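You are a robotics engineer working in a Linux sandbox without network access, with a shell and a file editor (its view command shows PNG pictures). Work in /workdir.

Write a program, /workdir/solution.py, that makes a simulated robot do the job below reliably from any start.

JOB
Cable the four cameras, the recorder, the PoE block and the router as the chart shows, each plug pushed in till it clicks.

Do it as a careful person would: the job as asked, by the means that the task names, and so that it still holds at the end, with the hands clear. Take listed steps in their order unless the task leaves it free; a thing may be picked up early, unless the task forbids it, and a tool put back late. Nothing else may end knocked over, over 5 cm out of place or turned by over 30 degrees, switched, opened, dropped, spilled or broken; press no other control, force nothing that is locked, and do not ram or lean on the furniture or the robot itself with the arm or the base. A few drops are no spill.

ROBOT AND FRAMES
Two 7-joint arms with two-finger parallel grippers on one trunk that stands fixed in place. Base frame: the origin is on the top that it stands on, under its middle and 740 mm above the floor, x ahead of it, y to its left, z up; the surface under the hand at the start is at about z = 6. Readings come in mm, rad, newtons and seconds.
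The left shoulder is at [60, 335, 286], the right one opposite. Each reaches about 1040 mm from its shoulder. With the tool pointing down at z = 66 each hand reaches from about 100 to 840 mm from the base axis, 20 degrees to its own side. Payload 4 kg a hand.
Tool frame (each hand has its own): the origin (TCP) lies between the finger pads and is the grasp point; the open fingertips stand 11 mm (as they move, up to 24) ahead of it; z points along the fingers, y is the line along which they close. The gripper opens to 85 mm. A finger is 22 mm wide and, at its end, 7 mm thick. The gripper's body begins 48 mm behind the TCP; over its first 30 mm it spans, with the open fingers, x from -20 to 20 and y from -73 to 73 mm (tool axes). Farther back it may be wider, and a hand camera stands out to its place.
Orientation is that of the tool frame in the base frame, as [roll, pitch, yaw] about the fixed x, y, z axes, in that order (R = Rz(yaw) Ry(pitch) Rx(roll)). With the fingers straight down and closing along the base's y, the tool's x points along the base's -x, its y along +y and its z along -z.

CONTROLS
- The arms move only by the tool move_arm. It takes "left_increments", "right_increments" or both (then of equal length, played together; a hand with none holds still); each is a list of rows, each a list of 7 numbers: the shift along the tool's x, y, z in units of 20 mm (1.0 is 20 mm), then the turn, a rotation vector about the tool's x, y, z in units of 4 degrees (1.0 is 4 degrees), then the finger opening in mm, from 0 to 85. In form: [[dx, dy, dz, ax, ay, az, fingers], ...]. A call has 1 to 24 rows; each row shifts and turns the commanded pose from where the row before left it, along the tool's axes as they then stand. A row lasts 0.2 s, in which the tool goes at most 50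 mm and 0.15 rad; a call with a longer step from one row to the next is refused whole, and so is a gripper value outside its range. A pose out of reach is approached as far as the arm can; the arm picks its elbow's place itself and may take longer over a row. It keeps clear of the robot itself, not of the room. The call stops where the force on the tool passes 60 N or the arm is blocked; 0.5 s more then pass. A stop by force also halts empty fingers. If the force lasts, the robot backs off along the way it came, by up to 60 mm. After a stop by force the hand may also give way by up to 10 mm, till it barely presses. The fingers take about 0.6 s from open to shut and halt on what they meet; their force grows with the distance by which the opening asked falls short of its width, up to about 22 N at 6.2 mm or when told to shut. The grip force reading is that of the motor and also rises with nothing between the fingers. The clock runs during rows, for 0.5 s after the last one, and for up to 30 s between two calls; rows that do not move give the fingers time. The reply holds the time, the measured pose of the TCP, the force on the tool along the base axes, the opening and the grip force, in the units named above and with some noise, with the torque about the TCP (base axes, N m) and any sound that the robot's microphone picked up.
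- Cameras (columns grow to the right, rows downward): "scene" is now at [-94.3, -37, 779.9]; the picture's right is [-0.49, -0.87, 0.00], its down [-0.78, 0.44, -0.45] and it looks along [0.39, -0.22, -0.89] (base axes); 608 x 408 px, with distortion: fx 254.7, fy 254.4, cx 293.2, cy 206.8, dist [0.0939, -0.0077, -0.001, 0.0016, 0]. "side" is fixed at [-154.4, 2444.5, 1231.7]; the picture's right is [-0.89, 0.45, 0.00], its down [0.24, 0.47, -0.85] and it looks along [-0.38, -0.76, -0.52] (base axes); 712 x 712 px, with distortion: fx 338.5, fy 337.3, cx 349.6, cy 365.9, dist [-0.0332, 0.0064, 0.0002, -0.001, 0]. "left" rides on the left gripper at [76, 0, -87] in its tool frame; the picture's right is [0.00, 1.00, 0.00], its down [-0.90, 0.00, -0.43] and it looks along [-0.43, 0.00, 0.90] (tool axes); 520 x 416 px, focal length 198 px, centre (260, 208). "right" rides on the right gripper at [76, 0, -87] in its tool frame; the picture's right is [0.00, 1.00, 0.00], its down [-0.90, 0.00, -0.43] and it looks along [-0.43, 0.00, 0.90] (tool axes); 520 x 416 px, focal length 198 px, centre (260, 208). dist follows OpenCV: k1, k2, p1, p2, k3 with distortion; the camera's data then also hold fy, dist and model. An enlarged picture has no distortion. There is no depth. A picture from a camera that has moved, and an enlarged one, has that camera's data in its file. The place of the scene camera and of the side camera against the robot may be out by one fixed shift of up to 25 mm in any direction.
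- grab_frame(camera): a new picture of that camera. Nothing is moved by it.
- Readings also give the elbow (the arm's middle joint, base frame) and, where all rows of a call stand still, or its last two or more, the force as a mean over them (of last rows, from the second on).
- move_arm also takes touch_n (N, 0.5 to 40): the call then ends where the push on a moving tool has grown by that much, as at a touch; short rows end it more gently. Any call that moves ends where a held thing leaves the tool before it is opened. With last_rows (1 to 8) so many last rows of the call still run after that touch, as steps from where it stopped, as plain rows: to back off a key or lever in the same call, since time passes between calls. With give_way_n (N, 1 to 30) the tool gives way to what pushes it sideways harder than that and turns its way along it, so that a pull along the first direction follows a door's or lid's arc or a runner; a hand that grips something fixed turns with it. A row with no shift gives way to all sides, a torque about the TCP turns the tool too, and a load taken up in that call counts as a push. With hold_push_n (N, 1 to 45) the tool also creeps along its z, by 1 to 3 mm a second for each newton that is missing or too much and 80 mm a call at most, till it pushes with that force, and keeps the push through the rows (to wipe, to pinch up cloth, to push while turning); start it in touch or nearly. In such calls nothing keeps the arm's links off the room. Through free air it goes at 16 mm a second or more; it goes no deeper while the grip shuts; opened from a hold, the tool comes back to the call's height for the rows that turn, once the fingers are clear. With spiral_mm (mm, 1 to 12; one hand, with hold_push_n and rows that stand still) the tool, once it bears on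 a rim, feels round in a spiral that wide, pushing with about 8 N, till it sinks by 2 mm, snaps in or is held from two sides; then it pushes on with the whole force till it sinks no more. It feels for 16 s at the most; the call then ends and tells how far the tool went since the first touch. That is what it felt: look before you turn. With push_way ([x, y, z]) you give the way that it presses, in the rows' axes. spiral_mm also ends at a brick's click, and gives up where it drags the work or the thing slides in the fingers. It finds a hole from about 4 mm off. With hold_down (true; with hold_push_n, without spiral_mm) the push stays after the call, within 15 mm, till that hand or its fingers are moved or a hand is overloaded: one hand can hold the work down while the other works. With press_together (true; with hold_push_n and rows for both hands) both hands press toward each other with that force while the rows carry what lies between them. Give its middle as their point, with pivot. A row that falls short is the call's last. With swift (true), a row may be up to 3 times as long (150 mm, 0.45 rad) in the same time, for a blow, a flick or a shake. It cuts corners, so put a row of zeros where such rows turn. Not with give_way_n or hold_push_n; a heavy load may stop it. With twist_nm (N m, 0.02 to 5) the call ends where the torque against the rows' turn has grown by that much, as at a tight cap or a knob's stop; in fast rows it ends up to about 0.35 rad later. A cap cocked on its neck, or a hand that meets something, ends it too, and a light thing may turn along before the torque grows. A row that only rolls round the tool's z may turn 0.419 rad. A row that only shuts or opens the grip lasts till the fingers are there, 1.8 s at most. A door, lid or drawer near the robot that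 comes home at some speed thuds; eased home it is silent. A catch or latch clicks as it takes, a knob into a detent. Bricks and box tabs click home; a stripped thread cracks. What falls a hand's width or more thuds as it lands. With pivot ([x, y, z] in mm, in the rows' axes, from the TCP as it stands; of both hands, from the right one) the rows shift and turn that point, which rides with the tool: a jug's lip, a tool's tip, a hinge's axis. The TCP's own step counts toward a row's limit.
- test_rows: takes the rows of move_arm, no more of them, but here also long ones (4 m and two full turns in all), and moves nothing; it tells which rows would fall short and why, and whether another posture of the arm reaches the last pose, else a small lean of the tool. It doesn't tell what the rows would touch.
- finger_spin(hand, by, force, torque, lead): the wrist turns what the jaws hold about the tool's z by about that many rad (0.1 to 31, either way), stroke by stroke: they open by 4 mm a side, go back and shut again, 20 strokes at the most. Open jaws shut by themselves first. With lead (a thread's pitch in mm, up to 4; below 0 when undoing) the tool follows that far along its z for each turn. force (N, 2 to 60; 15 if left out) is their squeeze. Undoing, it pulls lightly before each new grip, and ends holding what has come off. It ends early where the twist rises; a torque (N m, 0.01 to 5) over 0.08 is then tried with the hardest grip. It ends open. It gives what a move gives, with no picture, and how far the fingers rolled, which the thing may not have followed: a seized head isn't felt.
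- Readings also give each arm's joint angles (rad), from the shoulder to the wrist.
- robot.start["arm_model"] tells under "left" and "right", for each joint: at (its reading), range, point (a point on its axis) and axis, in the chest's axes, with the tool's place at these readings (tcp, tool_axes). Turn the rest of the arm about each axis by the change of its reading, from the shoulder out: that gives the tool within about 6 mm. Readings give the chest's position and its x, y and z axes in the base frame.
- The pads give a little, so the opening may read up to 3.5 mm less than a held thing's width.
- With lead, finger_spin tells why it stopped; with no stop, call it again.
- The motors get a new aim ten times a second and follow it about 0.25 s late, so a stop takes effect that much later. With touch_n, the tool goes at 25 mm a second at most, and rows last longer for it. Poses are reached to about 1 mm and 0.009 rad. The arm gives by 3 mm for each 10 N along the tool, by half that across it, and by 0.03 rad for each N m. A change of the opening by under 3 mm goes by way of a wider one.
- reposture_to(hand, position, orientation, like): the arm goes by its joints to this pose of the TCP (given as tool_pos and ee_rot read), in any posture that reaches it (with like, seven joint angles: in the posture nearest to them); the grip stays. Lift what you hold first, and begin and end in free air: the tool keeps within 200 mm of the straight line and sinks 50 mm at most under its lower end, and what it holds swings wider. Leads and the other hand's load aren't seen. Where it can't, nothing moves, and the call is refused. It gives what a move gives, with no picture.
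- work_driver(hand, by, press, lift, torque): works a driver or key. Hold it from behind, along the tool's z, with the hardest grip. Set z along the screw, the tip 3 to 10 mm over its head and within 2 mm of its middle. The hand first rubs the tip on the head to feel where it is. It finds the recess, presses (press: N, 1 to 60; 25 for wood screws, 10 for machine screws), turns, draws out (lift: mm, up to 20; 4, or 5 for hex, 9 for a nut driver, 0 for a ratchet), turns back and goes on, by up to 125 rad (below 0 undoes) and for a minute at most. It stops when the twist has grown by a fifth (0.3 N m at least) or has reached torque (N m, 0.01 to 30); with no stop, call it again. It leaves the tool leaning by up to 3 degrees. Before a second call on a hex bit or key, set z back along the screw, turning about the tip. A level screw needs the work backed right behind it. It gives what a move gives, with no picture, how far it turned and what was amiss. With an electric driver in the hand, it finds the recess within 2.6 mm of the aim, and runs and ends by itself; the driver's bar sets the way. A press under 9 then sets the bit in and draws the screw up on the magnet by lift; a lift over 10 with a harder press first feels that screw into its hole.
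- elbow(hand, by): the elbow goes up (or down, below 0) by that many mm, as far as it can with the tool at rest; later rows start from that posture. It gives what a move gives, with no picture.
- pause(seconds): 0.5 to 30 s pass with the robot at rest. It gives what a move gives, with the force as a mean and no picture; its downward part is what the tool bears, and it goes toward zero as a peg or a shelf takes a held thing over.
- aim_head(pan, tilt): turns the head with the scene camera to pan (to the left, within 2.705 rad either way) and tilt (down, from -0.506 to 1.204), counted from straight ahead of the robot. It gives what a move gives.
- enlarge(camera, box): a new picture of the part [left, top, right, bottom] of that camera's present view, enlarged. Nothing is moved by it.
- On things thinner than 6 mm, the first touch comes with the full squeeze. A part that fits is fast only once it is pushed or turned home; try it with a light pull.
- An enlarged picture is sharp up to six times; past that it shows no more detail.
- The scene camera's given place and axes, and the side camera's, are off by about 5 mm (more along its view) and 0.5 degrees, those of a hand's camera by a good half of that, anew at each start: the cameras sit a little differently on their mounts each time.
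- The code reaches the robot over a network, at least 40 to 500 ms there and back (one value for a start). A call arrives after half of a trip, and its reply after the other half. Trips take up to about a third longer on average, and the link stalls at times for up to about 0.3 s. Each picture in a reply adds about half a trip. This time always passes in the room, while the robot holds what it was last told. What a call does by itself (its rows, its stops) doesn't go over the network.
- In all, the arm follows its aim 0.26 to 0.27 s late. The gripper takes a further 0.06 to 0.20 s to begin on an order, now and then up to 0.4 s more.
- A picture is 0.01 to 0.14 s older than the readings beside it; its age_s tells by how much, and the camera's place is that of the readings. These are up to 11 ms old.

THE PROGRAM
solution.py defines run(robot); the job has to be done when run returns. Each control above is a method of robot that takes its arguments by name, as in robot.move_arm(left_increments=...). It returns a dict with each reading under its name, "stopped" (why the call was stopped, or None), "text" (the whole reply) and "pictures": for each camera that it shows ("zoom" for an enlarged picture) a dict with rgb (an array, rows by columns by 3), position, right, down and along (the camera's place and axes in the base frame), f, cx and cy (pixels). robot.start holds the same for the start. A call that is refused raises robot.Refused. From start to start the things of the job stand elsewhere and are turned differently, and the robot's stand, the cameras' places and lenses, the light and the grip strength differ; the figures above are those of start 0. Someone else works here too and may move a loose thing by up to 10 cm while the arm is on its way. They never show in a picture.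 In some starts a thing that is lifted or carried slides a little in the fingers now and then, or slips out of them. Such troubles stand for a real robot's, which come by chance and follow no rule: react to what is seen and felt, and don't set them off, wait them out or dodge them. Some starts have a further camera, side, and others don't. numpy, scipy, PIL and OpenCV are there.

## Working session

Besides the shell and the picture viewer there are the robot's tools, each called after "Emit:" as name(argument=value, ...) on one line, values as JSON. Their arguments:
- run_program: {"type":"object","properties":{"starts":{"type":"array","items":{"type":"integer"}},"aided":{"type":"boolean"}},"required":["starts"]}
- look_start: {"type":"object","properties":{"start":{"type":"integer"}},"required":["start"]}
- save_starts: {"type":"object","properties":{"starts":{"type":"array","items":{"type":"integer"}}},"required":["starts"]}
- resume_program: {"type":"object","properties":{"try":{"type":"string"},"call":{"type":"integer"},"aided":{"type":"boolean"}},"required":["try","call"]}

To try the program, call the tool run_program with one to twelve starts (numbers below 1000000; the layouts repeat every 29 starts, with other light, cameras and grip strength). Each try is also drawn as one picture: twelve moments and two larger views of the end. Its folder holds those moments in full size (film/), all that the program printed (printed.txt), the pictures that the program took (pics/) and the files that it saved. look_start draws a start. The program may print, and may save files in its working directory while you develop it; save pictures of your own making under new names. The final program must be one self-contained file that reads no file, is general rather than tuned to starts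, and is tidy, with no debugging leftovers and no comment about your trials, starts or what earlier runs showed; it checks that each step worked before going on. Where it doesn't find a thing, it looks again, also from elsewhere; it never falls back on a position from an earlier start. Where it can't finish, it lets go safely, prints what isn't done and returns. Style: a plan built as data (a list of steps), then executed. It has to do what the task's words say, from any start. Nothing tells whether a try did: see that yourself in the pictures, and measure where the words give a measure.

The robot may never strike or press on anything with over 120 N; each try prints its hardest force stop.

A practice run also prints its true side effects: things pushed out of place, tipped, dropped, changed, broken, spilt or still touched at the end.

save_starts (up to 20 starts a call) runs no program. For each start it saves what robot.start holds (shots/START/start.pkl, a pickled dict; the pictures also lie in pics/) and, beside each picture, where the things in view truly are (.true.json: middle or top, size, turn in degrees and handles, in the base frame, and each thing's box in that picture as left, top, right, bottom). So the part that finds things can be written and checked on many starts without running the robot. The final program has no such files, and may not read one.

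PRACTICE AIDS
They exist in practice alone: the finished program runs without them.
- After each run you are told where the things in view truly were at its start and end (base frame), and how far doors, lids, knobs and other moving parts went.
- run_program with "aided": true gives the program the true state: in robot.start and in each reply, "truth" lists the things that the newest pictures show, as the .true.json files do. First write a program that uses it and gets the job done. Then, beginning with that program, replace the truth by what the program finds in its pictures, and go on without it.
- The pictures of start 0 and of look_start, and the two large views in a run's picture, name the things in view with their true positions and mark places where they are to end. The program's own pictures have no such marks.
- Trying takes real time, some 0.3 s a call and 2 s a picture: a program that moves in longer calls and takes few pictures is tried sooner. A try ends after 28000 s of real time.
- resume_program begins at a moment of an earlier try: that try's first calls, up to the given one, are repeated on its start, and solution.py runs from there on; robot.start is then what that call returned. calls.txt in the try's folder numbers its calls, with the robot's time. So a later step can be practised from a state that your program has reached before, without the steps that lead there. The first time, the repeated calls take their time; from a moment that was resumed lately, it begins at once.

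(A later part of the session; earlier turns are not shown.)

```bash
cd /workdir && cat src/d_arm.py
```

```text
# ---------------------------------------------------------------- the arms

FRAME, FOCAL = np.array([520, 416]), 198.2
HAND_BALLS = np.array([[76, 0, -87, 25], [-30, 0, -120, 25], [45, 0, -165, 25], [0, 0, -125, 40],
                       [0, 38, -55, 22], [0, -38, -55, 22], [0, 20, -20, 15], [0, -20, -20, 15],
                       [0, 10, 10, 11], [0, -10, 10, 11]], float)
MAST_BALLS = np.array([[-z / 9, 0, z, 45] for z in range(0, 800, 60)], float)


def balls(points, tool):
    """The arm as balls (x, y, z, radius), from its shoulder to its hand."""
    joints = [points[1], points[3], points[5], tool([0, 0, -165])]
    links = np.vstack([np.linspace(a, b, n) for a, b, n in zip(joints, joints[1:], (7, 6, 4))])
    return np.vstack([np.column_stack([links, np.full(len(links), 46.0)]),
                      np.column_stack([tool(HAND_BALLS[:, :3]), HAND_BALLS[:, 3]])])


def gap_between(a, b):
    return (np.linalg.norm(a[:, None, :3] - b[None, :, :3], axis=2) - a[:, None, 3] - b[None, :, 3]).min()


def viewpoint(target, distance, heading=0.0, lean=0.0):
    """The hand's pose from which its camera sees the target well clear of the fingers."""
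    hand = hand_at((0, 0, 0), heading, lean)
    camera = hand * CAMERA
    return hand.moved(*(target - camera(distance * turn(X, 14) @ Z)))


class Arm:
    def __init__(self, cell, name):
        self.cell, self.name = cell, name
        self.chain = Chain(cell.reply['arm_model'][name], np.array(cell.reply['chest position']))
        self.side = np.sign(self.chain.shoulder[1])
        self.opening = float(np.clip(self.reading('opening'), 0, 85))
        self.correction, self.shift = Pose(), np.zeros(3)
        self.other, self.parked = None, False
        self.load = None       # the pose of what it holds, in the tool's frame
        self.aim = self.pose   # the commanded pose; the hand lands a little off it, anew with each move

    def reading(self, what):
        return np.array(self.cell.reply[f'{self.name}_{what}'], float)

    @property
    def pose(self):
        return Pose(self.reading('tool_pos'), Rotation.from_euler('xyz', self.reading('ee_rot')).as_matrix())

    @property
    def joints(self):
        return self.reading('joint angles')

    def body(self, q=None):
        points, _, tool = self.chain.forward(self.joints if q is None else q)
        return balls(points, tool)

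    # ------------------------------------------------------------ planning

    def pedestal(self):
        return np.array([[*self.chain.shoulder[:2], z, 48] for z in range(40, 300, 60)])

    def margin(self, states, other):
        """The least room (mm) along the states, to the surroundings, the robot and the joints' ends."""
        least, hand = 40.0, len(HAND_BALLS)
        fixed = np.vstack([MAST_BALLS, self.other.pedestal(), other])
        own = self.pedestal()
        for q, points, tool, miss in states:
            body = balls(points, tool)[2:]
            ends = np.minimum(q - self.chain.low, self.chain.high - q) * [200, 200, 200, 500, 200, 200, 200]
            least = min(least, gap_between(body, fixed) - 10, gap_between(body[-hand - 4:], own) - 10,
                        40 - 10 * miss, ends.min() - 5)
            if self.cell.row is not None:
                gaps = room_at(self.cell.row.inverse()(body[:, :3])) - body[:, 3]
                least = min(least, gaps[:-hand].min() - 15, 40 + 10 * gaps[-hand:].min())
            if least < -30:
                break
        return least

    def swing(self, postures):
        """The states on the way through the postures, by the joints."""
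        for start, end in zip(postures, postures[1:]):
            for q in np.linspace(start, end, 3 + int(np.abs(end - start).max() * 6))[1:]:
                points, _, tool = self.chain.forward(q)
                yield q, points, tool, max(0.0, 110 - tool.p[2])

    def postures(self, route, other):
        """(margin, posture) for the postures at the route's start, the best for the whole route first."""
        found = []
        for swivel, flipped in itertools.product((-45, -30, -15, 0, 15, 30, 45), (True, False)):
            q = self.chain.posture(route[0], swivel, flipped)
            if q is not None:
                found.append((self.margin(self.chain.follow(q, route), other) - (swivel / 20) ** 2, q))
        return sorted(found, key=lambda entry: -entry[0])

    def can(self, route):
        """Whether some posture has room for the route, once the other arm is out of the way."""
        ends = (self.chain.posture(pose, 0, False) for pose in route)
        if not all(q is not None and q[3] < self.chain.high[3] - 0.04 for q in ends):
            return False
        return any(margin > 8 for margin, _ in self.postures(route, self.other.pedestal()))

    # ------------------------------------------------------------ moving

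    def move(self, *route, mm=40, rest=0, opening=None, **options):
        """Goes along the route in straight lines, mm to a row, and rests for some rows; tells if nothing stopped it."""
        self.opening, self.parked = self.opening if opening is None else float(opening), False
        poses, rows, stopped = [self.aim], [], None
        for start, goal in zip((self.aim, *route), route):
            for step in start.towards(goal, mm, min(7.0, max(2.0, mm / 4))):
                change = poses[-1].inverse() * step
                shift = np.round(change.p / 20, 2)   # the robot takes rows to two decimals
                swing = np.round(np.degrees(Rotation.from_matrix(change.R).as_rotvec()) / 4, 2)
                rows.append([*shift.tolist(), *swing.tolist(), self.opening])
                poses.append(poses[-1] * Pose(shift * 20, Rotation.from_rotvec(np.radians(swing * 4)).as_matrix()))
        rows += [[0.0] * 6 + [self.opening]] * rest
        for first in range(0, len(rows), 24):
            stopped = self.cell.call('move_arm', **{f'{self.name}_increments': rows[first:first + 24]}, **options)['stopped']
            if stopped:
                note('   stopped', self.name, re.sub('.*hand.: ', '', stopped)[:60], self.pose, self.reading('contact_force'))  #dev
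                break
        self.aim = poses[-1]
        if stopped:
            row = re.search(r'row (\d+)', stopped)
            row = first + int(row[1]) if row else len(poses)
            touched = 'asked' in stopped and row < len(poses)
            self.aim = poses[row - 1].nearest_towards(poses[row], self.pose) if touched else self.pose
        if route:
            off = self.aim.inverse() * self.pose
            self.aim = self.aim.between(self.pose, 0.2 if np.linalg.norm(off.p) < 2.5 and angle_of(off.R) < 1.5 else 1)
        return not stopped

    def nudge(self, *route, force, mm=20):
        """Goes slowly along the route till it meets that force; tells whether it got to the end."""
        return self.move(*route, mm=mm, touch_n=force)

    def grip(self, opening, rows=4):
        self.move(opening=opening, rest=rows)
        return float(self.reading('opening'))

    def travel(self, *route, then=(), mm=40, opening=None):
        """Goes through free air along the route, in a posture that also suits the poses that come then."""
        other = self.other.body()
        margin = self.margin(self.chain.follow(self.joints, [*route, *then]), other)
        note('   travel', self.name, route[-1], 'margin', margin)  #dev
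        if margin < 12:
            route = self.change_posture(route, then, margin, other)
        if not self.move(*route, mm=mm, rest=1, opening=opening) or np.linalg.norm(self.pose.p - route[-1].p) > 12:
            raise Trouble(f'the {self.name} hand did not get where it was sent')

    def change_posture(self, route, then, margin, other):
        """Takes a better posture, high over the route's start, if there is one, and gives the route that is left."""
        here, choices = self.pose, []
        first = next((i for i, pose in enumerate(route) if np.linalg.norm((pose.p - here.p)[:2]) > 1), len(route) - 1)
        aloft = [q for _, q in self.postures([hand_at((400, self.side * 250, 480))], other)]
        for height, cost in ((140, 0), (280, 3)):
            start, station = (pose.at_height(max(pose.p[2], height)) for pose in (here, route[first]))
            rise = list(self.chain.follow(self.joints, [start]))
            risen, rising = rise[-1][0], self.margin(rise[2:], other) + 15
            for better, q in self.postures([station, *route[first:], *then], other)[:6]:
                by = [min(aloft, key=lambda via: np.linalg.norm(via - end)) for end in (risen, q)]
                for way in ([risen, q], [risen, by[0], q], [risen, *by, q]):
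                    room = min(better, rising, self.margin(list(self.swing(way))[1:], other) + 8)
                    choices.append((min(room, 28) - cost - 3 * np.abs(np.diff(way, axis=0)).max(1).sum(), room, start, way))
                    if room > min(better, 28) - 1:
                        break
            if any(room > 26 for _, room, _, _ in choices):
                break
        choices = [choice for choice in choices if choice[1] > max(margin + 4, 0)]
        if not choices:
            if margin < 0:
                raise Trouble(f'the {self.name} arm has no room for its way')
            return route
        _, room, start, way = max(choices, key=lambda choice: choice[0])
        note('   reposture', self.name, way[-1], len(way), room)  #dev
        self.move(start)
        for q in way[1:]:
            self.swing_to(q)
        return route[first:]

    def swing_to(self, q, splits=3):
        """Goes to the posture by the joints, in parts where the robot refuses the whole."""
        pose, half = self.chain.forward(q)[2], (self.joints + q) / 2
        path = np.array([tool.p for _, _, tool, _ in self.swing([self.joints, q])])
        chord = np.linspace(self.pose.p, pose.p, len(path) + 1)[1:]
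        if np.linalg.norm(path - chord, axis=1).max() < 170 and path[:, 2].min() > chord[:, 2].min() - 40 or not splits:
            try:
                self.cell.call('reposture_to', hand=self.name, position=pose.p.tolist(), like=q.tolist(),
                               orientation=Rotation.from_matrix(pose.R).as_euler('xyz').tolist())
                self.aim = self.pose
                return
            except self.cell.robot.Refused as refusal:
                note('   refused', str(refusal)[:200])  #dev
                if not splits:
                    raise Trouble(f'the {self.name} arm could not change its posture') from refusal
        self.swing_to(half, splits - 1)
        self.swing_to(q, splits - 1)

    def park(self):
        """Goes up and out to its own side."""
        if not self.parked:
            risen = self.pose.at_height(max(self.pose.p[2], 150))
            spot = (350, 480, 380) if self.side > 0 else (370, -330, 380)
            goals = [hand_at(spot, heading) for heading in (0, -40, 40, -80, 80)]
            self.travel(risen, max(goals, key=lambda goal: min(25, self.margin(
                self.chain.follow(self.joints, [risen, goal]), self.other.body()))))
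            self.parked = True

    # ------------------------------------------------------------ looking

    def view(self, picture):
        return View(picture, float(self.reading('opening')), self.correction, self.shift)

    def look(self, target, width):
        """An enlarged picture that spans about width (mm) at the target."""
        seen = (self.pose * CAMERA * self.correction).inverse()(target)
        half = np.clip(width / np.linalg.norm(seen) * FOCAL / FRAME[0], 1 / 6, 1) * FRAME / 2
        middle = np.clip(seen[:2] / max(seen[2], 1.0) * FOCAL + FRAME / 2, half, FRAME - half)
        box = np.round(np.concatenate([middle - half, middle + half])).astype(int).tolist()
        return self.view(self.cell.call('enlarge', camera=self.name, box=box)['pictures']['zoom'])

    def learn_camera(self):
        """Looks at the recorder from several sides to learn how the camera sits, and where the row is."""
        row = self.cell.row
        middle = row(RECORDER_MARKS[[0, -1]].mean(0))
        poses = [hand_at(middle + offset, heading, lean) for offset, heading, lean in (
            ((40, 80, 110), 0, 0), ((20, 0, 75), -45, 0), ((10, 0, 95), 0, 14), ((20, 0, 75), 45, 0), ((40, -80, 110), 0, 0))]
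        self.travel(self.pose.at_height(max(self.pose.p[2], 220)), poses[0].at_height(220), then=poses, opening=85)
        views, offsets = [], []
        for pose in poses:
            self.travel(pose)
            views.append(self.look(middle, 215))
            keep(views[-1], f'{self.name}_cal')  #dev
            offsets.append((self.pose * CAMERA).p - views[-1].given.p)
        self.shift = np.mean(offsets, 0)
        self.correction, self.cell.row = calibrate([View(view.picture, 85, shift=self.shift) for view in views], row)
```

```bash
cd /workdir && cat src/e_scene.py
```

```text
# ---------------------------------------------------------------- what lies on the bench

class Scene:
    """The leads that one view from above shows within a rectangle."""

    def __init__(self, view, row, low, high, grain):
        self.view, self.plan = view, Plan(low, high, 5.0, grain)
        spots = row.inverse()(self.plan.points)
        self.open = (room_at(spots + 20 * Z) > 2) & (spots[..., 1] < 330) & view.shows(self.plan.points)
        self.masks = {name: mask & self.open for name, mask in lead_masks(view, self.plan).items()}
        self.masks['white'] &= spots[..., 0] < -3   # farther back lie the cameras' own white cables

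    def plugs(self, colour):
        return [pose for _, pose in find_plugs(self.view, self.plan, self.masks[colour], colour)]

    def pieces(self, colour):
        """The points of each unbroken piece of a lead, the largest first."""
        patches, count = ndimage.label(self.masks[colour], np.ones((3, 3)))
        sizes = np.bincount(patches.ravel())[1:] * self.plan.grain ** 2
        return [self.plan.points[patches == index + 1] for index in np.argsort(-sizes) if sizes[index] > 60]

    def value(self, image, points):
        return ndimage.map_coordinates(image.astype(np.float32), np.moveaxis(self.plan.cell(points), -1, 0), order=1)

    def taken(self, but=None):
        """Where some lead lies."""
        mask = np.any([mask for name, mask in self.masks.items() if name != but], 0)
        size = max(2, round(2 / self.plan.grain))
        return ndimage.binary_opening(mask, np.ones((size, size)))

    def covered(self, pose, x, y, but=None):
        """How many square mm of a rectangle about the pose lie on leads."""
        spots = np.stack(np.meshgrid(np.arange(*x), np.arange(*y), [0]), -1)
        return self.value(self.taken(but), pose(spots)).sum()

    def trace(self, colour, plug):
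        """Poses along the cable behind a plug, 5 mm apart and facing the plug."""
        middle = ndimage.gaussian_filter(self.masks[colour].astype(np.float32), 2 / self.plan.grain)
        poses = [plug.level().ahead(-22)]
        while len(poses) < 24:
            ways = [poses[-1] * Pose.at((0, 0, 0), bend) for bend in (0, -4, 4, -8, 8, -13, 13, -19, 19)]
            scores = [self.value(middle, way(np.outer([-4, -7, -10, -14, -18], X))).mean() for way in ways]
            if max(scores) < 0.2:
                break
            poses.append(ways[np.argmax(scores)].ahead(-5))
        return poses[1:]
```

```bash
cd /workdir && cat src/g_job.py
```

```text
# ---------------------------------------------------------------- the job

# The chart: each lead's colour and its two ports, the left one first.
CHART = {'white': ('camera A', 'recorder PoE 1'),
         'red': ('camera B', 'recorder PoE 2'),
         'orange': ('camera C', 'recorder PoE 3'),
         'black': ('recorder LAN', 'router 1'),
         'purple': ('router 2', 'PoE block uplink'),
         'pink': ('PoE block 1', 'camera D')}

HOLDER_LEAN = -33              # the hand that holds a socket leans away from the one that brings the plug
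SOCKET_PLACE = (12, 88, SOCKET_AXIS)
SOCKET_LIFT = 14


def plug_hold(lean):
    """The hand's pose in a plug's frame: as low as the bench allows, and just clear of a port's face."""
    front = min(3.5 + max(lean, 0) / 10, 7.5 + 29 * np.tan(np.radians(lean)))
    return tips_at((front - 11 * np.cos(np.radians(lean)), 0, -4.2), lean, 13)


def tips_at(point, lean, width):
    """The hand's pose when its fingers, shut on that width, end over the point and reach down to it."""
    return hand_at(point, 0, lean).moved(z=11 * abs(np.sin(np.radians(lean)))).ahead(z=-fingertips(width))


def carried(start, goal, swing, height):
    """A plug's way from the bench, turning by swing, and down to the goal."""
    parts = np.linspace(0, 1, 2 + int(abs(swing) / 60))
    return [Pose.at(start.p + (goal.p - start.p) * u, start.heading + swing * u).at_height(height) for u in parts] + [goal]


class Cell:
    """The robot, and what it last reported."""

    def __init__(self, robot):
        self.robot, self.reply, self.row, self.clicks = robot, robot.start, None, 0
        LOG[:] = [self]  #dev
        self.left, self.right = Arm(self, 'left'), Arm(self, 'right')
        self.left.other, self.right.other = self.right, self.left

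    def call(self, control, **arguments):
        reply = getattr(self.robot, control)(**arguments)
        self.n = getattr(self, "n", 0) + 1  #dev
        if control != 'enlarge':
            self.reply = reply
        self.clicks += 'snap' in str(reply.get('heard'))
        return reply


class Job:
    def __init__(self, robot):
        self.cell = Cell(robot)
        self.seated = {}      # port: the pose of the plug in it
        self.last_seen = {}   # colour: where along the row its lead last lay

    @property
    def row(self):
        return self.cell.row

    def port(self, name):
        return self.row * Pose(PORTS.get(name, SOCKET_PLACE))

    def arms_for(self, y):
        """Both arms, the one that is nearer to that y first."""
        return sorted((self.cell.left, self.cell.right), key=lambda arm: -arm.side * y - 90 * (not arm.parked))

    # ------------------------------------------------------------ getting to know the bench

    def learn(self):
        arms = self.cell.left, self.cell.right
        self.cell.row, score = find_row([arm.view(self.cell.robot.start['pictures'][arm.name]) for arm in arms])
        note('row', self.row, score)  #dev
        for arm in arms:
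            arm.other.park()
            arm.learn_camera()

    def survey(self, y):
        """Looks down on the bench in front of the row, about that y along it."""
        middle = self.row([-130, np.clip(y, -430, 110), 0])
        arm = self.arms_for(middle[1])[0]
        arm.other.park()
        arm.travel(arm.pose.at_height(max(arm.pose.p[2], 150)), hand_at(middle + (45, 0, 290)), opening=85)
        view = arm.look(middle, 500)
        keep(view, 'survey')  #dev
        return Scene(view, self.row, middle[:2] - (190, 250), middle[:2] + (190, 250), 1.0)

    def loose_plugs(self, scene, colour):
        seated = [self.seated[port] for port in CHART[colour] if port in self.seated]
        return [plug for plug in scene.plugs(colour) if all(np.linalg.norm((plug.p - other.p)[:2]) > 25 for other in seated)]

    def find_plug(self, colour, port):
        """The scene, and the loose plug in it that is to go into the port."""
        side = 1 if port == CHART[colour][0] else -1
        wanted = 2 - sum(end in self.seated for end in CHART[colour])
        y, best = self.last_seen.get(colour, 0), None
        for centre in [y, *sorted((110, -160, -430), key=lambda tile: abs(tile - y))]:
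            scene = self.survey(centre)
            plugs = self.loose_plugs(scene, colour)[:wanted]
            note('plugs', colour, [self.row.inverse() * plug for plug in plugs])  #dev
            if plugs:
                self.last_seen[colour] = self.row.inverse()(np.mean([plug.p for plug in plugs], 0))[1]
                return scene, max(plugs, key=lambda plug: side * plug.p[1])
        raise Trouble(f'no loose {colour} plug was found')

    # ------------------------------------------------------------ picking a plug up

    def looks_at(self, plug, lean):
        """The hand's poses for a look from above and one from behind."""
        return [hand_at(plug.level()([55, 0, 0]), plug.heading, min(lean, 0)).at_height(128),
                (plug.level() * plug_hold(lean)).moved(z=45)]

    def inspect(self, arm, plug, colour, lean, then):
        """Looks closely at a plug; gives the scene around it, its pose, and whether its latch is up."""
        above, behind = self.looks_at(plug, lean)
        arm.other.park()
        arm.travel(arm.pose.at_height(max(arm.pose.p[2], 150)), above.at_height(150), above, then=[behind, *then], opening=28)
        views = [arm.look(plug([-20, 0, 0]), 210)]
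        keep(views[0], 'above_' + colour, guess=(plug.p, plug.R))  #dev
        middle = plug([-20, 0, 0])[:2]
        scene = Scene(views[0], self.row, middle - 85, middle + 85, 0.5)
        near = [pose for pose in self.loose_plugs(scene, colour) if np.linalg.norm(pose.p - plug.p) < 30]
        if not near:
            raise Trouble(f'the {colour} plug is no longer where it was seen')
        plug = near[0]
        arm.move(self.looks_at(plug, lean)[1], rest=1)
        views.append(arm.look(plug.p, 90))
        keep(views[1], 'behind_' + colour, guess=(plug.p, plug.R))  #dev
        pattern = plug_pattern(colour, 1.2)
        plug, score = pattern.fit(views, plug.moved(z=3), (5, 4, 6, 15, 15, 8), (1.5, 0.7))
        plug, share = pattern.refine(views, plug, plug, (5, 5, 5, 10, 10, 10))
        latch = with_latch(Pattern(), 1.2).scores(views, plug, np.zeros((1, 6)), 0.7)[0]
        note('inspect', colour, self.row.inverse() * plug, score, share, latch)  #dev
        return scene, plug, latch > 0.25

    def free_opening(self, scene, pose, lean, half_width):
        """The widest opening at which the fingers come down beside the pose on nothing, or None."""
        x = pose.inverse()(self.tips(pose, lean))[0] + np.array([-12.5, 12.5])
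        for opening in (28, 23, 19):
            lane = opening / 2 + 8
            cover = [scene.covered(pose, x, y) for y in ((half_width, lane), (-lane, -half_width))]
            note('   cover', opening, cover)  #dev
            if sum(cover) < 8:
                return opening
        return None

    def tips(self, pose, lean):
        return (pose * plug_hold(lean))([0, 0, fingertips(13)])

    def grasp(self, arm, hand, opening):
        """Comes down to the pose and shuts the fingers; gives the width of what they hold."""
        arm.move(hand.moved(z=18), opening=opening)
        arm.move(hand.moved(z=12))
        if not arm.nudge(hand, force=3, mm=3):
            if arm.pose.p[2] > hand.p[2] + 6:
                raise Trouble("something lay in the fingers' way")
            arm.move(arm.pose.moved(z=0.7))
        width = arm.grip(0, 5)
        note('grasp', arm.name, width, arm.pose.p - hand.p, arm.reading('contact_force'))  #dev
        return width

    def see_held(self, arm, colour, views):
        """Measures how the plug sits in the fingers; tells whether it showed well, with its latch up."""
        pattern, expected = held_pattern(colour), arm.pose * arm.load
        expected = arm.pose * Pose(arm.load.p * (1, 0, 1), hand_at((0, 0, 0), 0, self.lean_of(arm.load)).R.T)
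        pose, score = pattern.fit(views, expected, (7, 1.5, 2, 0, 12, 3), (1.2, 0.6))
        pose, share = pattern.refine(views, pose, expected, (3, 1, 1.5, 1, 8, 2))
        note('held', colour, expected.inverse() * pose, score, share)  #dev
        arm.load = arm.pose.inverse() * pose
        return share > 0.5

    def lean_of(self, load):
        return np.degrees(np.arctan2(load.R[2, 0], -load.R[0, 0]))

    def let_go(self, arm, width=13):
        arm.grip(width + 9)
        arm.load = None
        arm.nudge(arm.pose.moved(x=-1, z=30), force=8)

    def swing_to(self, plug, colour, port):
        """How far the plug is to turn on its way, so that its lead ends without a loop."""
        swing = wrapped(self.row.heading - plug.heading)
        anchor = next((self.seated[end] for end in CHART[colour] if end in self.seated), None)
        if anchor is None:
            return swing
        bent = 90 if plug.p[1] > anchor.p[1] else 270
        return (0 if port == CHART[colour][0] else 360) - (bent + wrapped(plug.heading - self.row.heading - bent))

    def way_to(self, plug, colour, port):
        anchored = any(end in self.seated for end in CHART[colour])
        goal = self.port(port).ahead(-TIP - 10)
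        if port in SOCKETS:
            goal = goal.ahead(-90, -40, 50)
        return carried(plug.level(), goal, self.swing_to(plug, colour, port), 70 if anchored else 110)

    def choose(self, plug, way, arms, leans):
        """An arm and a lean with which the plug can be picked up and taken that way."""
        for lean in leans:
            for arm in arms:
                if arm.can([*self.looks_at(plug, lean), *(pose * plug_hold(lean) for pose in (plug.level(), *way))]):
                    return arm, lean
        return None, None

    def fetch(self, colour, port):
        """Picks up a plug, latch up, and brings it before the port; gives the arm that holds it."""
        for _ in range(5):
            wide, plug = self.find_plug(colour, port)
            way = self.way_to(plug, colour, port)
            arms = self.arms_for((plug.p[1] + way[-1].p[1]) / 2)
            if port in SOCKETS:
                arm, lean = self.choose(plug, [*way, self.port(port).ahead(-TIP, 0, SOCKET_LIFT)], [self.cell.right], (25,))
            else:
                arm, lean = self.choose(plug, way, arms, (5, -8, 18))
            direct = arm is not None
            if not direct:
                arm, lean = self.choose(plug, [], self.arms_for(plug.p[1]), (0, -12, 15, -25, 28))
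            if arm is None:
                raise Trouble(f'no hand reaches the {colour} plug')
            note('choice', arm.name, lean, direct, 'swing', self.swing_to(plug, colour, port))  #dev
            then = [pose * plug_hold(lean) for pose in (plug.level(), *way * direct)]
            scene, plug, upright = self.inspect(arm, plug, colour, lean, then)
            opening = self.free_opening(scene, plug.level(), lean, 8.5)
            if direct and upright and opening:
                hand = plug.level().at_height(max(plug.p[2] - 0.7, 5) if plug.p[2] > 7 else 5) * plug_hold(lean)
                width = self.grasp(arm, hand, opening)
                arm.load = arm.pose.inverse() * plug.at_height(plug.p[2] if plug.p[2] > 7 else 5)
                if not 11.8 < width < 15.5 or not arm.nudge(arm.pose.moved(z=25), force=8):
                    raise Trouble(f'the {colour} plug was not gripped well')
                view = arm.look((arm.pose * arm.load).p, 75)
                keep(view, 'held_' + colour, load=(arm.load.p, arm.load.R))  #dev
                if not self.see_held(arm, colour, [view]):
                    raise Trouble(f'the {colour} plug does not sit well in the fingers')
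                if not arm.nudge(*(pose * arm.load.inverse() for pose in self.way_to(plug, colour, port)), force=9):
                    raise Trouble(f'the {colour} plug did not get to {port}')
                return arm
            note('RELAY', 'direct', direct, 'upright', upright, 'opening', opening)  #dev
            self.relay(arm, lean, wide, scene, plug, colour, port, upright, opening)
        raise Trouble(f'the {colour} plug could not be picked up')

    def relay(self, arm, lean, wide, scene, plug, colour, port, upright, opening):
        """Moves a plug to a clear place, where it can be picked up better."""
        hold, width = plug_hold(lean), 13
        if not opening:
            for place in scene.trace(colour, plug)[2:]:
                if scene.covered(place, (-13, 13), (4.5, 16)) + scene.covered(place, (-13, 13), (-16, -4.5)) < 8:
                    hold, width, opening = plug.level().at_height(5).inverse() * place.at_height(0) * tips_at((0, 0, 0.8), lean, 5), 5, 16
                    break
            else:
                hold, opening = hold.moved(z=5.5), 21
        start = plug.level().at_height(5)
        for spot in self.clear_spots(wide, plug, colour, port):
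            way = carried(start, spot, wrapped(spot.heading - start.heading), 60)
            route = [pose * hold for pose in (start.moved(z=45), start, *way)]
            if arm.can(route):
                break
        else:
            raise Trouble(f'there is no clear place for the {colour} plug')
        note('relay', width, opening, 'to', self.row.inverse() * spot)  #dev
        arm.travel(route[0], then=route[1:])
        if self.grasp(arm, route[1], opening) < 3:
            raise Trouble(f'the {colour} lead was not gripped')
        arm.load = hold.inverse()
        if not arm.nudge(*route[2:-1], route[-1].moved(z=10), force=9):
            raise Trouble(f'the {colour} lead is caught')
        arm.nudge(route[-1].moved(z=0.5), force=3, mm=3)
        self.let_go(arm, width)
        self.last_seen[colour] = self.row.inverse()(spot.p)[1]

    def clear_spots(self, scene, plug, colour, port):
        """Poses at which a plug would lie free, the best for its way to the port first."""
        room = ndimage.distance_transform_edt(~scene.taken(but=colour) & scene.open) * scene.plan.grain
        goal, swing = self.port(port).ahead(-90), self.swing_to(plug, colour, port)
        anchors = [self.seated[end]([-60, 0, 0]) for end in CHART[colour] if end in self.seated]
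        spots = []
        for point in scene.plan.points[::12, ::12].reshape(-1, 3):
            if -200 < self.row.inverse()(point)[0] < -55 and all(np.linalg.norm(point - anchor) < 230 for anchor in anchors):
                for part in (1, 0.7, 0.4):
                    spot = Pose.at(point, plug.heading + np.clip(swing * part, -130, 130))
                    clear = scene.value(room, spot(np.outer([-35, -20, -5, 10, 20], X))).min()
                    spots.append((min(clear, 30) - np.linalg.norm(point - goal.p) / 20 + 4 * part, spot))
        chosen = []
        for _, spot in sorted(spots, key=lambda entry: -entry[0]):
            if all(np.linalg.norm(spot.p - other.p) + abs(wrapped(spot.heading - other.heading)) > 40 for other in chosen):
                chosen.append(spot)
                if len(chosen) == 12:
                    break
        return chosen

    # ------------------------------------------------------------ plugging in

    def push_in(self, arm, port):
        """Pushes the held plug into the port till it clicks, and tries it with a light pull."""
        def hand(depth, y=0.0, z=0.0):
            return port.ahead(depth - TIP, y, z) * arm.load.inverse()

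        def depth():
            return (port.inverse() * arm.pose * arm.load)([TIP, 0, 0])[0]

        for y, z in ((0, 0), (0, -1), (0, 1), (1, 0), (-1, 0), (0, -2), (0, 2)):
            clicks = self.cell.clicks
            arm.move(hand(-3, y, z))
            arm.nudge(hand(SEATED + 4, y, z), force=7, mm=1.5)
            note('pushed', (y, z), depth(), arm.reading('contact_force'), 'clicks', self.cell.clicks - clicks, (port.inverse() * arm.pose * arm.load))  #dev
            if depth() > SEATED - 4:
                home = arm.pose
                arm.move(hand(depth() - 1.5, y, z), mm=1)
                held = not arm.nudge(hand(SEATED - 7, y, z), force=4, mm=1)
                note('pulled', held, depth(), arm.reading('contact_force'))  #dev
                if held:
                    arm.move(hand(SEATED, y, z), mm=1)
                    return
        raise Trouble('the plug did not click')

    def connect(self, colour, name):
        if name in SOCKETS:
            return self.connect_socket(colour, name)
        arm, port = self.fetch(colour, name), self.port(name)
        arm.move(port.ahead(-TIP - 10) * arm.load.inverse())
        view = arm.look(port([-22, 0, 0]), 85)
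        keep(view, 'port_' + colour, load=(arm.load.p, arm.load.R), port=(port.p, port.R))  #dev
        if not self.see_held(arm, colour, [view]):
            raise Trouble(f'the {colour} plug has slipped')
        seen, score = OPENING.fit([view], port, (0, 2, 2, 0, 0, 0), (1.0, 0.6))
        note('opening', port.inverse() * seen, score)  #dev
        self.push_in(arm, port)
        self.let_go(arm)
        self.seated[name] = port.ahead(SEATED - TIP)
        self.last_seen[colour] = PORTS[name][1] + (-130 if name == CHART[colour][0] else 130)

    # ------------------------------------------------------------ the loose sockets

    def find_socket(self, name):
        """The socket's pose, and those of both sockets by their letters."""
        arm = self.cell.left
        arm.other.park()
        for x, y, heading in ((95, 90, 0), (60, 130, -25), (60, 40, 25)):
            arm.travel(arm.pose.at_height(max(arm.pose.p[2], 190)), hand_at(self.row([x, y, 190]), heading), opening=85)
            view = arm.look(self.row([80, 90, 20]), 300)
            keep(view, 'sockets')  #dev
            sockets = find_sockets(view, self.row)
            if SOCKETS[name] in sockets:
                return view, sockets
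        raise Trouble(f'the socket of {name} was not found')

    def lay_out(self, name):
        """Draws a socket forward, to where both hands have room at it."""
        arm = self.cell.left
        for _ in range(4):
            view, sockets = self.find_socket(name)
            socket = sockets.pop(SOCKETS[name])
            others = [self.row.inverse()(other.p) for other in sockets.values()]
            y = max((88, 76, 102), key=lambda y: min([45] + [abs(y - other[1]) for other in others if other[0] < 60]))
            goal = self.row * Pose((SOCKET_PLACE[0], y, SOCKET_AXIS))
            off = goal.inverse() * socket
            if abs(off.p[0]) < 14 and abs(off.p[1]) < 8 and abs(off.heading) < 15:
                return socket
            for lean in (15, 25, 5, 32):
                hold = tips_at((12, 0, 6 - SOCKET_AXIS), lean, 21)
                route = [pose * hold for pose in (socket.moved(z=45), socket, socket.moved(z=35), goal.moved(z=30), goal)]
                if arm.can(route):
                    break
            arm.travel(route[0].at_height(150), route[0], then=route[1:], opening=40)
            views = [view, arm.look(socket(LABEL), 90)]
            keep(views[1], 'socket')  #dev
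            socket, score = SOCKET.fit(views, socket, (6, 4, 8, 15, 15, 10), (1.5, 0.8))
            note('socket near', self.row.inverse() * socket, score, 'lean', lean)  #dev
            if score < 0.4:
                continue
            socket = socket.level().at_height(max(socket.p[2], SOCKET_AXIS))
            if not 18 < self.grasp(arm, socket * hold, 34) < 24:
                raise Trouble(f'the socket of {name} was not gripped')
            arm.load = hold.inverse()
            if arm.nudge(*route[2:4], force=10):
                arm.nudge(route[4], force=3, mm=3)
            else:
                arm.nudge(arm.pose.at_height(route[4].p[2]), force=3, mm=3)
            self.let_go(arm, 21)
        raise Trouble(f'the socket of {name} could not be drawn forward')

    def connect_socket(self, colour, name):
        socket, holder = self.lay_out(name), self.cell.left
        arm = self.fetch(colour, name)
        hold = tips_at((17, 0, 1 - SOCKET_AXIS), HOLDER_LEAN, 21)
        over = socket.moved(x=-10, z=45) * hold
        holder.travel(over.at_height(200), over, then=[socket * hold], opening=34)
        view = holder.look(socket(LABEL), 110)
        keep(view, 'socket_over')  #dev
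        socket, score = SOCKET.fit([view], socket, (12, 12, 0, 0, 0, 15), (2.5, 1.5, 0.8))
        note('socket over', self.row.inverse() * socket, score)  #dev
        if score < 0.45 or not 18 < self.grasp(holder, socket * hold, 32) < 24:
            raise Trouble(f'the socket of {name} was not gripped')
        holder.load = Pose((holder.pose.inverse() * socket).p * (1, 0, 1), hold.R.T)
        port = Pose.at(socket.p + SOCKET_LIFT * Z, self.row.heading)
        holder.nudge(port * holder.load.inverse(), force=8)
        port = holder.pose * holder.load
        arm.nudge(port.ahead(-TIP - 30, 0, 5) * arm.load.inverse(), port.ahead(-TIP - 10) * arm.load.inverse(), force=8)
        arm.move(port.ahead(-TIP - 10) * arm.load.inverse())
        views = [hand.look(port([-15, 0, 0]), 85) for hand in (arm, holder)]
        for view in views: keep(view, 'join_' + colour, load=(arm.load.p, arm.load.R), port=(port.p, port.R))  #dev
        if not self.see_held(arm, colour, views):
            raise Trouble(f'the {colour} plug has slipped')
        port = holder.pose * holder.load
        seen, score = SOCKET.fit(views[1:], port, (4, 1.5, 0, 0, 0, 3), (1.2, 0.7))
        note('socket held', port.inverse() * seen, score)  #dev
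        self.push_in(arm, seen)
        self.let_go(holder, 23)
        holder.move(holder.pose.moved(z=90))
        rest = self.row * Pose((16, 46 if SOCKETS[name] == 'C' else 110, SOCKET_AXIS))
        arm.nudge(rest.ahead(SEATED - TIP, 0, SOCKET_LIFT) * arm.load.inverse(), force=6)
        arm.nudge(arm.pose.moved(z=-SOCKET_LIFT), force=3, mm=3)
        self.seated[name] = arm.pose * arm.load
        self.let_go(arm)
        self.last_seen[colour] = -80

    # ------------------------------------------------------------ the plan

    def recover(self):
        """Puts down what the hands hold, and lifts them clear."""
        for arm in (self.cell.right, self.cell.left):
            if arm.load is not None:
                plug = arm.pose * arm.load
                if arm is self.cell.right or plug.p[0] < self.row.p[0]:
                    arm.nudge(arm.pose.moved(x=min(0, self.row.p[0] - 60 - plug.p[0])), force=6)
                arm.nudge(arm.pose.moved(z=min(0, 7 - plug.p[2])), force=3, mm=10)
            if arm.pose.p[2] < 100:
                self.let_go(arm, max(13, float(arm.reading('opening'))))

    def make_plan(self):
        """The steps: leads that lie on top come first, and of each the end that moves away from the other."""
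        breaks = {}
        for y in (-430, -160, 110):
            scene = self.survey(y)
            for colour in CHART:
                plugs, pieces = scene.plugs(colour)[:2], scene.pieces(colour)
                if plugs:
                    place = self.row.inverse()(np.mean([plug.p for plug in plugs], 0))[1]
                    rank = (-len(plugs), abs(place - y))
                    if colour not in breaks or rank < breaks[colour][0]:
                        breaks[colour], self.last_seen[colour] = (rank, len(pieces)), place
        note('breaks', breaks, self.last_seen)  #dev
        steps = []
        for colour in sorted(CHART, key=lambda colour: breaks.get(colour, (0, 9))[1]):
            ports = CHART[colour]
            between = np.mean([PORTS.get(port, SOCKET_PLACE)[1] for port in ports])
            steps += [(colour, port) for port in ports[::1 if between > self.last_seen.get(colour, 0) else -1]]
        return steps


def run(robot):
    job = Job(robot)
    job.learn()
    steps = job.make_plan()
    note('PLAN', steps)  #dev
    for _ in range(1):
        for colour, port in steps:
            for _ in range(2):
                if port not in job.seated:
                    note('STEP', colour, port, 'call', getattr(job.cell, 'n', 0))  #dev
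                    try:
                        job.connect(colour, port)
                    except Trouble as trouble:
                        note('TROUBLE', trouble)  #dev
                        job.recover()
    for y in (-430, -160, 110): job.survey(y)  #dev
    for arm in (job.cell.left, job.cell.right):
        arm.park()
    missing = [f'{colour} to {port}' for colour, port in steps if port not in job.seated]
    print('not done: ' + ', '.join(missing) if missing else 'all plugs are in')
```

```bash
cd /workdir && cat src/z_exp.py dev/off.py dev/fake.py dev/wh.py dev/pm.py dev/build.sh dev/lint.py; ls; ls dev; ls tries 2>/dev/null | head -50
```

```text
def run(robot):
    job=Job(robot); job.learn(); c=job.cell; L,R=c.left,c.right; row=job.row
    R.travel(R.pose.at_height(200), hand_at(row([-20, -250, 240]), 0, 30)); keep(R.look(row([240, -250, 200]), 600), 'chart')
    view,sockets=job.find_socket('camera C'); socket=sockets['C']
    def hold(lean): return hand_at((12,0,14-SOCKET_AXIS),0,lean).ahead(z=6.5-fingertips(21))
    goal=row*Pose((6,84,SOCKET_AXIS))
    for lean in (10,20,0):
        route=[p*hold(lean) for p in (socket.moved(z=45),socket,socket.moved(z=35),goal.moved(z=30),goal)]+[goal*hold(-28)]
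        ok=L.can(route); note('can',lean,ok)
        if ok: break
    L.travel(route[0].at_height(150),route[0],then=route[1:],opening=34)
    views=[view,L.look(socket(LABEL),90)]
    socket,score=SOCKET.fit(views,socket,(6,4,8,15,15,10),(1.5,0.8)); note('near',row.inverse()*socket,score)
    socket=socket.level().at_height(max(socket.p[2],SOCKET_AXIS))
    w=job.grasp(L,socket*hold(lean),32)
    L.nudge(*route[2:4],force=10)
    keep(L.look(goal.p,220),'over')
    L.nudge(route[4].moved(z=-1),force=3,mm=3); note('down',route[4].inverse()*L.pose,L.reading('contact_force'))
    R.travel(R.pose.at_height(250),hand_at(row([15,-45,110]),90,40),opening=85)
    def shot(n):
        keep(R.look(goal([15,0,5]),90),'side_'+n,hand=(L.pose.p,L.pose.R)); keep(L.look(goal([10,0,5]),90),'own_'+n)
        note(n,goal.inverse()*L.pose,L.reading('contact_force'),L.reading('ft_torque'),L.reading('opening'),L.reading('grasp_force'))
    shot('down')
    L.grip(w-1.2,4); shot('loose')
    base=L.aim*hold(lean).inverse()
    for a in (-10,-25,-36,-26):
        l0=job.lean_of((base.inverse()*L.aim).inverse())
        ok=L.nudge(*[base*hold(x) for x in np.linspace(l0,a,6)[1:]],force=12,mm=12); note('turn',l0,a,ok); shot('a%d'%a)
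    L.nudge(L.aim.moved(z=-2.5),force=3,mm=1); shot('pressed')
    L.grip(0,4); L.move(L.aim.moved(z=14)); shot('lifted')
import sys,pickle,glob,json,os
sys.path.insert(0,'/workdir')
import numpy as np
np.set_printoptions(precision=2,suppress=True,linewidth=170)
src=''.join(open(f'/workdir/src/{p}.py').read() for p in os.environ.get('PARTS','a_base b_pattern c_things c_plugs c_sockets d_arm').split())
exec(compile(src,'parts','exec'))
def note(*a): 
    if VERB[0]: print(*a)
VERB=[False]
def load(f,corr=None,opening=85,**k):
    d=pickle.load(open(f,'rb'))
    v=View(d['pic'],d.get('opening',opening),corr if corr is not None else Pose(*d['corr']),d.get('shift',np.zeros(3))); v.d=d; v.name=f
    if d.get('row') is not None: v.row=Pose(*d['row'])
    return v
from PIL import Image, ImageDraw
def cal_run(r,h,row):
    vs=[load(f'/workdir/runs/{r}/{h}_cal{i}.pkl',Pose()) for i in range(4)]
    px=[find_marks(v,row) for v in vs]
    def un(x): return Pose(x[:3],Rotation.from_rotvec(np.radians(x[3:6])).as_matrix()),Pose.at([*x[6:8],x[9]],x[8])
    def mis(x):
        c,P=un(x); out=[x[:3]/3,x[3:6]/.3,x[9:]/1.5]
        for v,p in zip(vs,px):
            v.camera=v.given*c; out.append((v.project(P(RECORDER_MARKS))-p).ravel()/.15)
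        return np.concatenate(out)
    return un(least_squares(mis,[0]*6+[*row.p[:2],0,0]).x)
def patch(v,frame,o,ex,ey,w,h,res,step=5,label=''):
    """ortho patch; o = local point at top-left, ex/ey unit local directions"""
    i,j=np.meshgrid(np.arange(int(w/res)),np.arange(int(h/res)))
    o,ex,ey=map(lambda a:np.array(a,float),(o,ex,ey))
    P=frame(o+i[...,None]*res*ex+j[...,None]*res*ey)
    I=Image.fromarray(v.sample(v.rgb,P)); d=ImageDraw.Draw(I)
    for t in np.arange(-1000,1000,1.0):
        u=(t-o@np.abs(ex))*ex.sum()/res
        if 0<=u<I.width:
            d.line([u,0,u,3 if t%step else 8],fill=(255,0,0))
            if t%step==0: d.text((u+2,8),'%g'%t,fill=(255,0,0))
        u=(t-o@np.abs(ey))*ey.sum()/res
        if 0<=u<I.height:
            d.line([0,u,3 if t%step else 8,u],fill=(255,0,0))
            if t%step==0: d.text((10,u-5),'%g'%t,fill=(255,0,0))
    d.text((30,I.height-12),label,fill=(0,255,0))
    return np.array(I)
def sheet(ims,cols,out='/workdir/v/a.png'):
    h=max(i.shape[0] for i in ims); w=max(i.shape[1] for i in ims)
    W=np.zeros((h*((len(ims)+cols-1)//cols),w*cols,3),np.uint8)
    for j,i in enumerate(ims): W[j//cols*h:j//cols*h+i.shape[0],j%cols*w:j%cols*w+i.shape[1]]=i
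    Image.fromarray(W).save(out); print(W.shape)
exec(compile(open('/workdir/src/e_scene.py').read(),'scene','exec'))
PAL={'white':(255,255,255),'black':(0,255,0),'red':(255,0,0),'orange':(255,160,0),'pink':(255,150,220),'purple':(120,0,255)}
def draw(sc,scale=1,label=''):
    im=sc.view.sample(sc.view.rgb,sc.plan.points); m=np.full_like(im,70); m[~sc.open]=30
    for c,k in sc.masks.items(): m[k]=PAL[c]
    o=np.hstack([im[::-1,::-1],m[::-1,::-1]]); I=Image.fromarray(cv2.resize(o,None,fx=scale,fy=scale,interpolation=cv2.INTER_AREA)); ImageDraw.Draw(I).text((2,2),label,fill=(255,255,0)); return np.array(I)
def whole(files,scale=1.0,label=''):
    vs=[load(f) for f in files]; row=vs[0].row
    pl=Plan(row.p[:2]+(-330,-650),row.p[:2]+(90,330),5,1/scale); out=np.zeros(pl.points.shape,np.uint8); best=np.full(pl.points.shape[:2],1e9)
    for v in vs:
        d=np.abs(pl.points[...,1]-v.camera.p[1])+1e6*~v.shows(pl.points); k=(d<best)&(d<1e6); out[k]=v.sample(v.rgb,pl.points)[k]; best[k]=d[k]
    I=Image.fromarray(out[::-1,::-1]); ImageDraw.Draw(I).text((2,2),label,fill=(255,255,0)); return np.array(I)
exec(open('/workdir/dev/off.py').read())
ROWS={k:(364 if k in(6,10,12,13,17,21) else 414, -48 if k in(6,16) else 3 if k in(1,4,5,17,20) else 103 if k in(11,13,15,21,24) else 154 if k in (9,19,23) else 53) for k in range(29)}
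class Fake:
    class Refused(Exception): pass
    def __init__(s,k):
        s.start=dict(pickle.load(open(f'/workdir/shots/{k}/start.pkl','rb'))); s.r=dict(s.start); s.r['stopped']=None
        s.ch={h:Chain(s.start['arm_model'][h],np.array(s.start['chest position'])) for h in('left','right')}
        for h in s.ch: s.put(h,np.array(s.r[h+'_joint angles']))
        s.rep=0
    def put(s,h,q):
        t=s.ch[h].forward(q)[2]; s.r[h+'_joint angles']=q; s.r[h+'_tool_pos']=t.p; s.r[h+'_ee_rot']=Rotation.from_matrix(t.R).as_euler('xyz')
    def move_arm(s,**a):
        for h in s.ch:
            if h+'_increments' in a:
                q=s.r[h+'_joint angles']; t=s.ch[h].forward(q)[2]; route=[]
                for r in a[h+'_increments']:
                    t=t*Pose(np.array(r[:3])*20,Rotation.from_rotvec(np.radians(np.array(r[3:6])*4)).as_matrix()); route.append(t); s.r['time']+=.2
                for q,*_ in s.ch[h].follow(q,route): pass
                s.put(h,q)
        return dict(s.r)
    def reposture_to(s,hand,position,orientation,like):
        s.r['time']+=3+3*np.abs(np.array(like)-s.r[hand+'_joint angles']).max(); s.rep+=1
        s.put(hand,np.array(like)); return dict(s.r)
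class FCell:
    def __init__(s,k):
        s.robot=Fake(k); s.reply=dict(s.robot.r); s.row=Pose.at((*ROWS[k],0))
        s.left,s.right=Arm(s,'left'),Arm(s,'right'); s.left.other,s.right.other=s.right,s.left
    def call(s,c,**a):
        s.reply=getattr(s.robot,c)(**a); return s.reply
def why(a,states,other):
    worst={}
    for q,points,tool,miss in states:
        body=balls(points,tool); c=a.cell.row.inverse()(body[2:,:3])[:,None]
        g=np.linalg.norm(np.maximum(np.maximum(OBSTACLES[:,:3]-c,c-OBSTACLES[:,3:6]),0),axis=2)-body[2:,3:]-OBSTACLES[:,6]; H=len(HAND_BALLS)
        jl=200*np.minimum(q-a.chain.low,a.chain.high-q)-5
        d={'mast':gap_between(body[2:],MAST_BALLS)-10,'other':gap_between(body[2:],np.vstack([other,a.other.pedestal()]))-10,'own':gap_between(body[-H-4:],a.pedestal())-10,'miss':40-10*miss,'j%d'%(jl.argmin()+1):jl.min(),'link-ob%d'%g[:-H].min(0).argmin():g[:-H].min()-20,'hand-ob%d'%g[-H:].min(0).argmin():g[-H:].min()+10}
        for k,v in d.items(): worst[k]=min(worst.get(k,99),v)
    return {k:round(v) for k,v in worst.items() if v<20}
exec(open('/workdir/dev/off.py').read())
# usage: wh.py scale cols which(first|last|both) runs...
ims=[]
for r in sys.argv[4:]:
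    fs=sorted(glob.glob(f'{r}/*survey.pkl'))
    if sys.argv[3]!='last': ims.append(whole(fs[:3],float(sys.argv[1]),r))
    if sys.argv[3]!='first': ims.append(whole(fs[-3:],float(sys.argv[1]),r))
sheet(ims,int(sys.argv[2]))
import sys,pickle,os
from PIL import Image, ImageDraw
# usage: pm.py out cols scale pkl...
out,cols,sc=sys.argv[1],int(sys.argv[2]),float(sys.argv[3])
ims=[]
for f in sys.argv[4:]:
    d=pickle.load(open(f,'rb'))
    i=Image.fromarray(d['pic']['rgb']).rotate(180); i=i.resize((int(i.width*sc),int(i.height*sc)),Image.LANCZOS)
    ImageDraw.Draw(i).text((3,3),f.split('/')[-2].split('_')[-1]+' '+os.path.basename(f)[:-4],fill=(255,255,0)); ims.append(i)
w=max(i.width for i in ims);h=max(i.height for i in ims)
W=Image.new('RGB',(w*cols,h*((len(ims)+cols-1)//cols)))
for j,i in enumerate(ims): W.paste(i,((j%cols)*w,(j//cols)*h))
W.save(out); print(W.size)
#!/bin/bash
# usage: build.sh [main parts...]
cd /workdir; cat src/a_base.py src/b_pattern.py src/c_things.py src/c_plugs.py src/c_sockets.py src/d_arm.py "$@" > solution.py; python3 -m py_compile solution.py
import ast,builtins,sys
src=open('/workdir/solution.py').read(); t=ast.parse(src)
names=set(dir(builtins))
for n in ast.walk(t):
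    if isinstance(n,(ast.FunctionDef,ast.ClassDef)): names.add(n.name)
    if isinstance(n,ast.arg): names.add(n.arg)
    if isinstance(n,ast.Name) and isinstance(n.ctx,ast.Store): names.add(n.id)
    if isinstance(n,(ast.Import,ast.ImportFrom)): names|={(a.asname or a.name).split('.')[0] for a in n.names}
    if isinstance(n,ast.ExceptHandler) and n.name: names.add(n.name)
used={n.id for n in ast.walk(t) if isinstance(n,ast.Name) and isinstance(n.ctx,ast.Load)}
print('undefined',used-names)
attrs={n.attr for n in ast.walk(t) if isinstance(n,ast.Attribute)}
defs={n.name for n in ast.walk(t) if isinstance(n,(ast.FunctionDef,ast.ClassDef))}
print('unused defs',{d for d in defs if d not in used|attrs and not d.startswith('__')}-{'run'})
stored={n.attr for n in ast.walk(t) if isinstance(n,ast.Attribute) and isinstance(n.ctx,ast.Store)}
print('unknown self/arm attrs',{n.attr for n in ast.walk(t) if isinstance(n,ast.Attribute) and isinstance(n.value,ast.Name) and n.value.id in('self','arm','holder','job','scene','view','plug','port','socket')}-defs-stored)
top={x.id for n in t.body if isinstance(n,ast.Assign) for tt in n.targets for x in ast.walk(tt) if isinstance(x,ast.Name)}
print('unused globals',top-used)
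__pycache__
dev
pics
runs
shots
solution.py
src
start0
v
b.sh
ba.py
build.sh
cal4.npy
fake.py
geo.py
kin.py
lib0.py
lib1.py
lint.py
mont.py
off.py
pm.py
t1.py
t2.py
t_cal.py
t_det.py
t_flip.py
t_pivot.py
t_row.py
t_sock.py
wh.py
```

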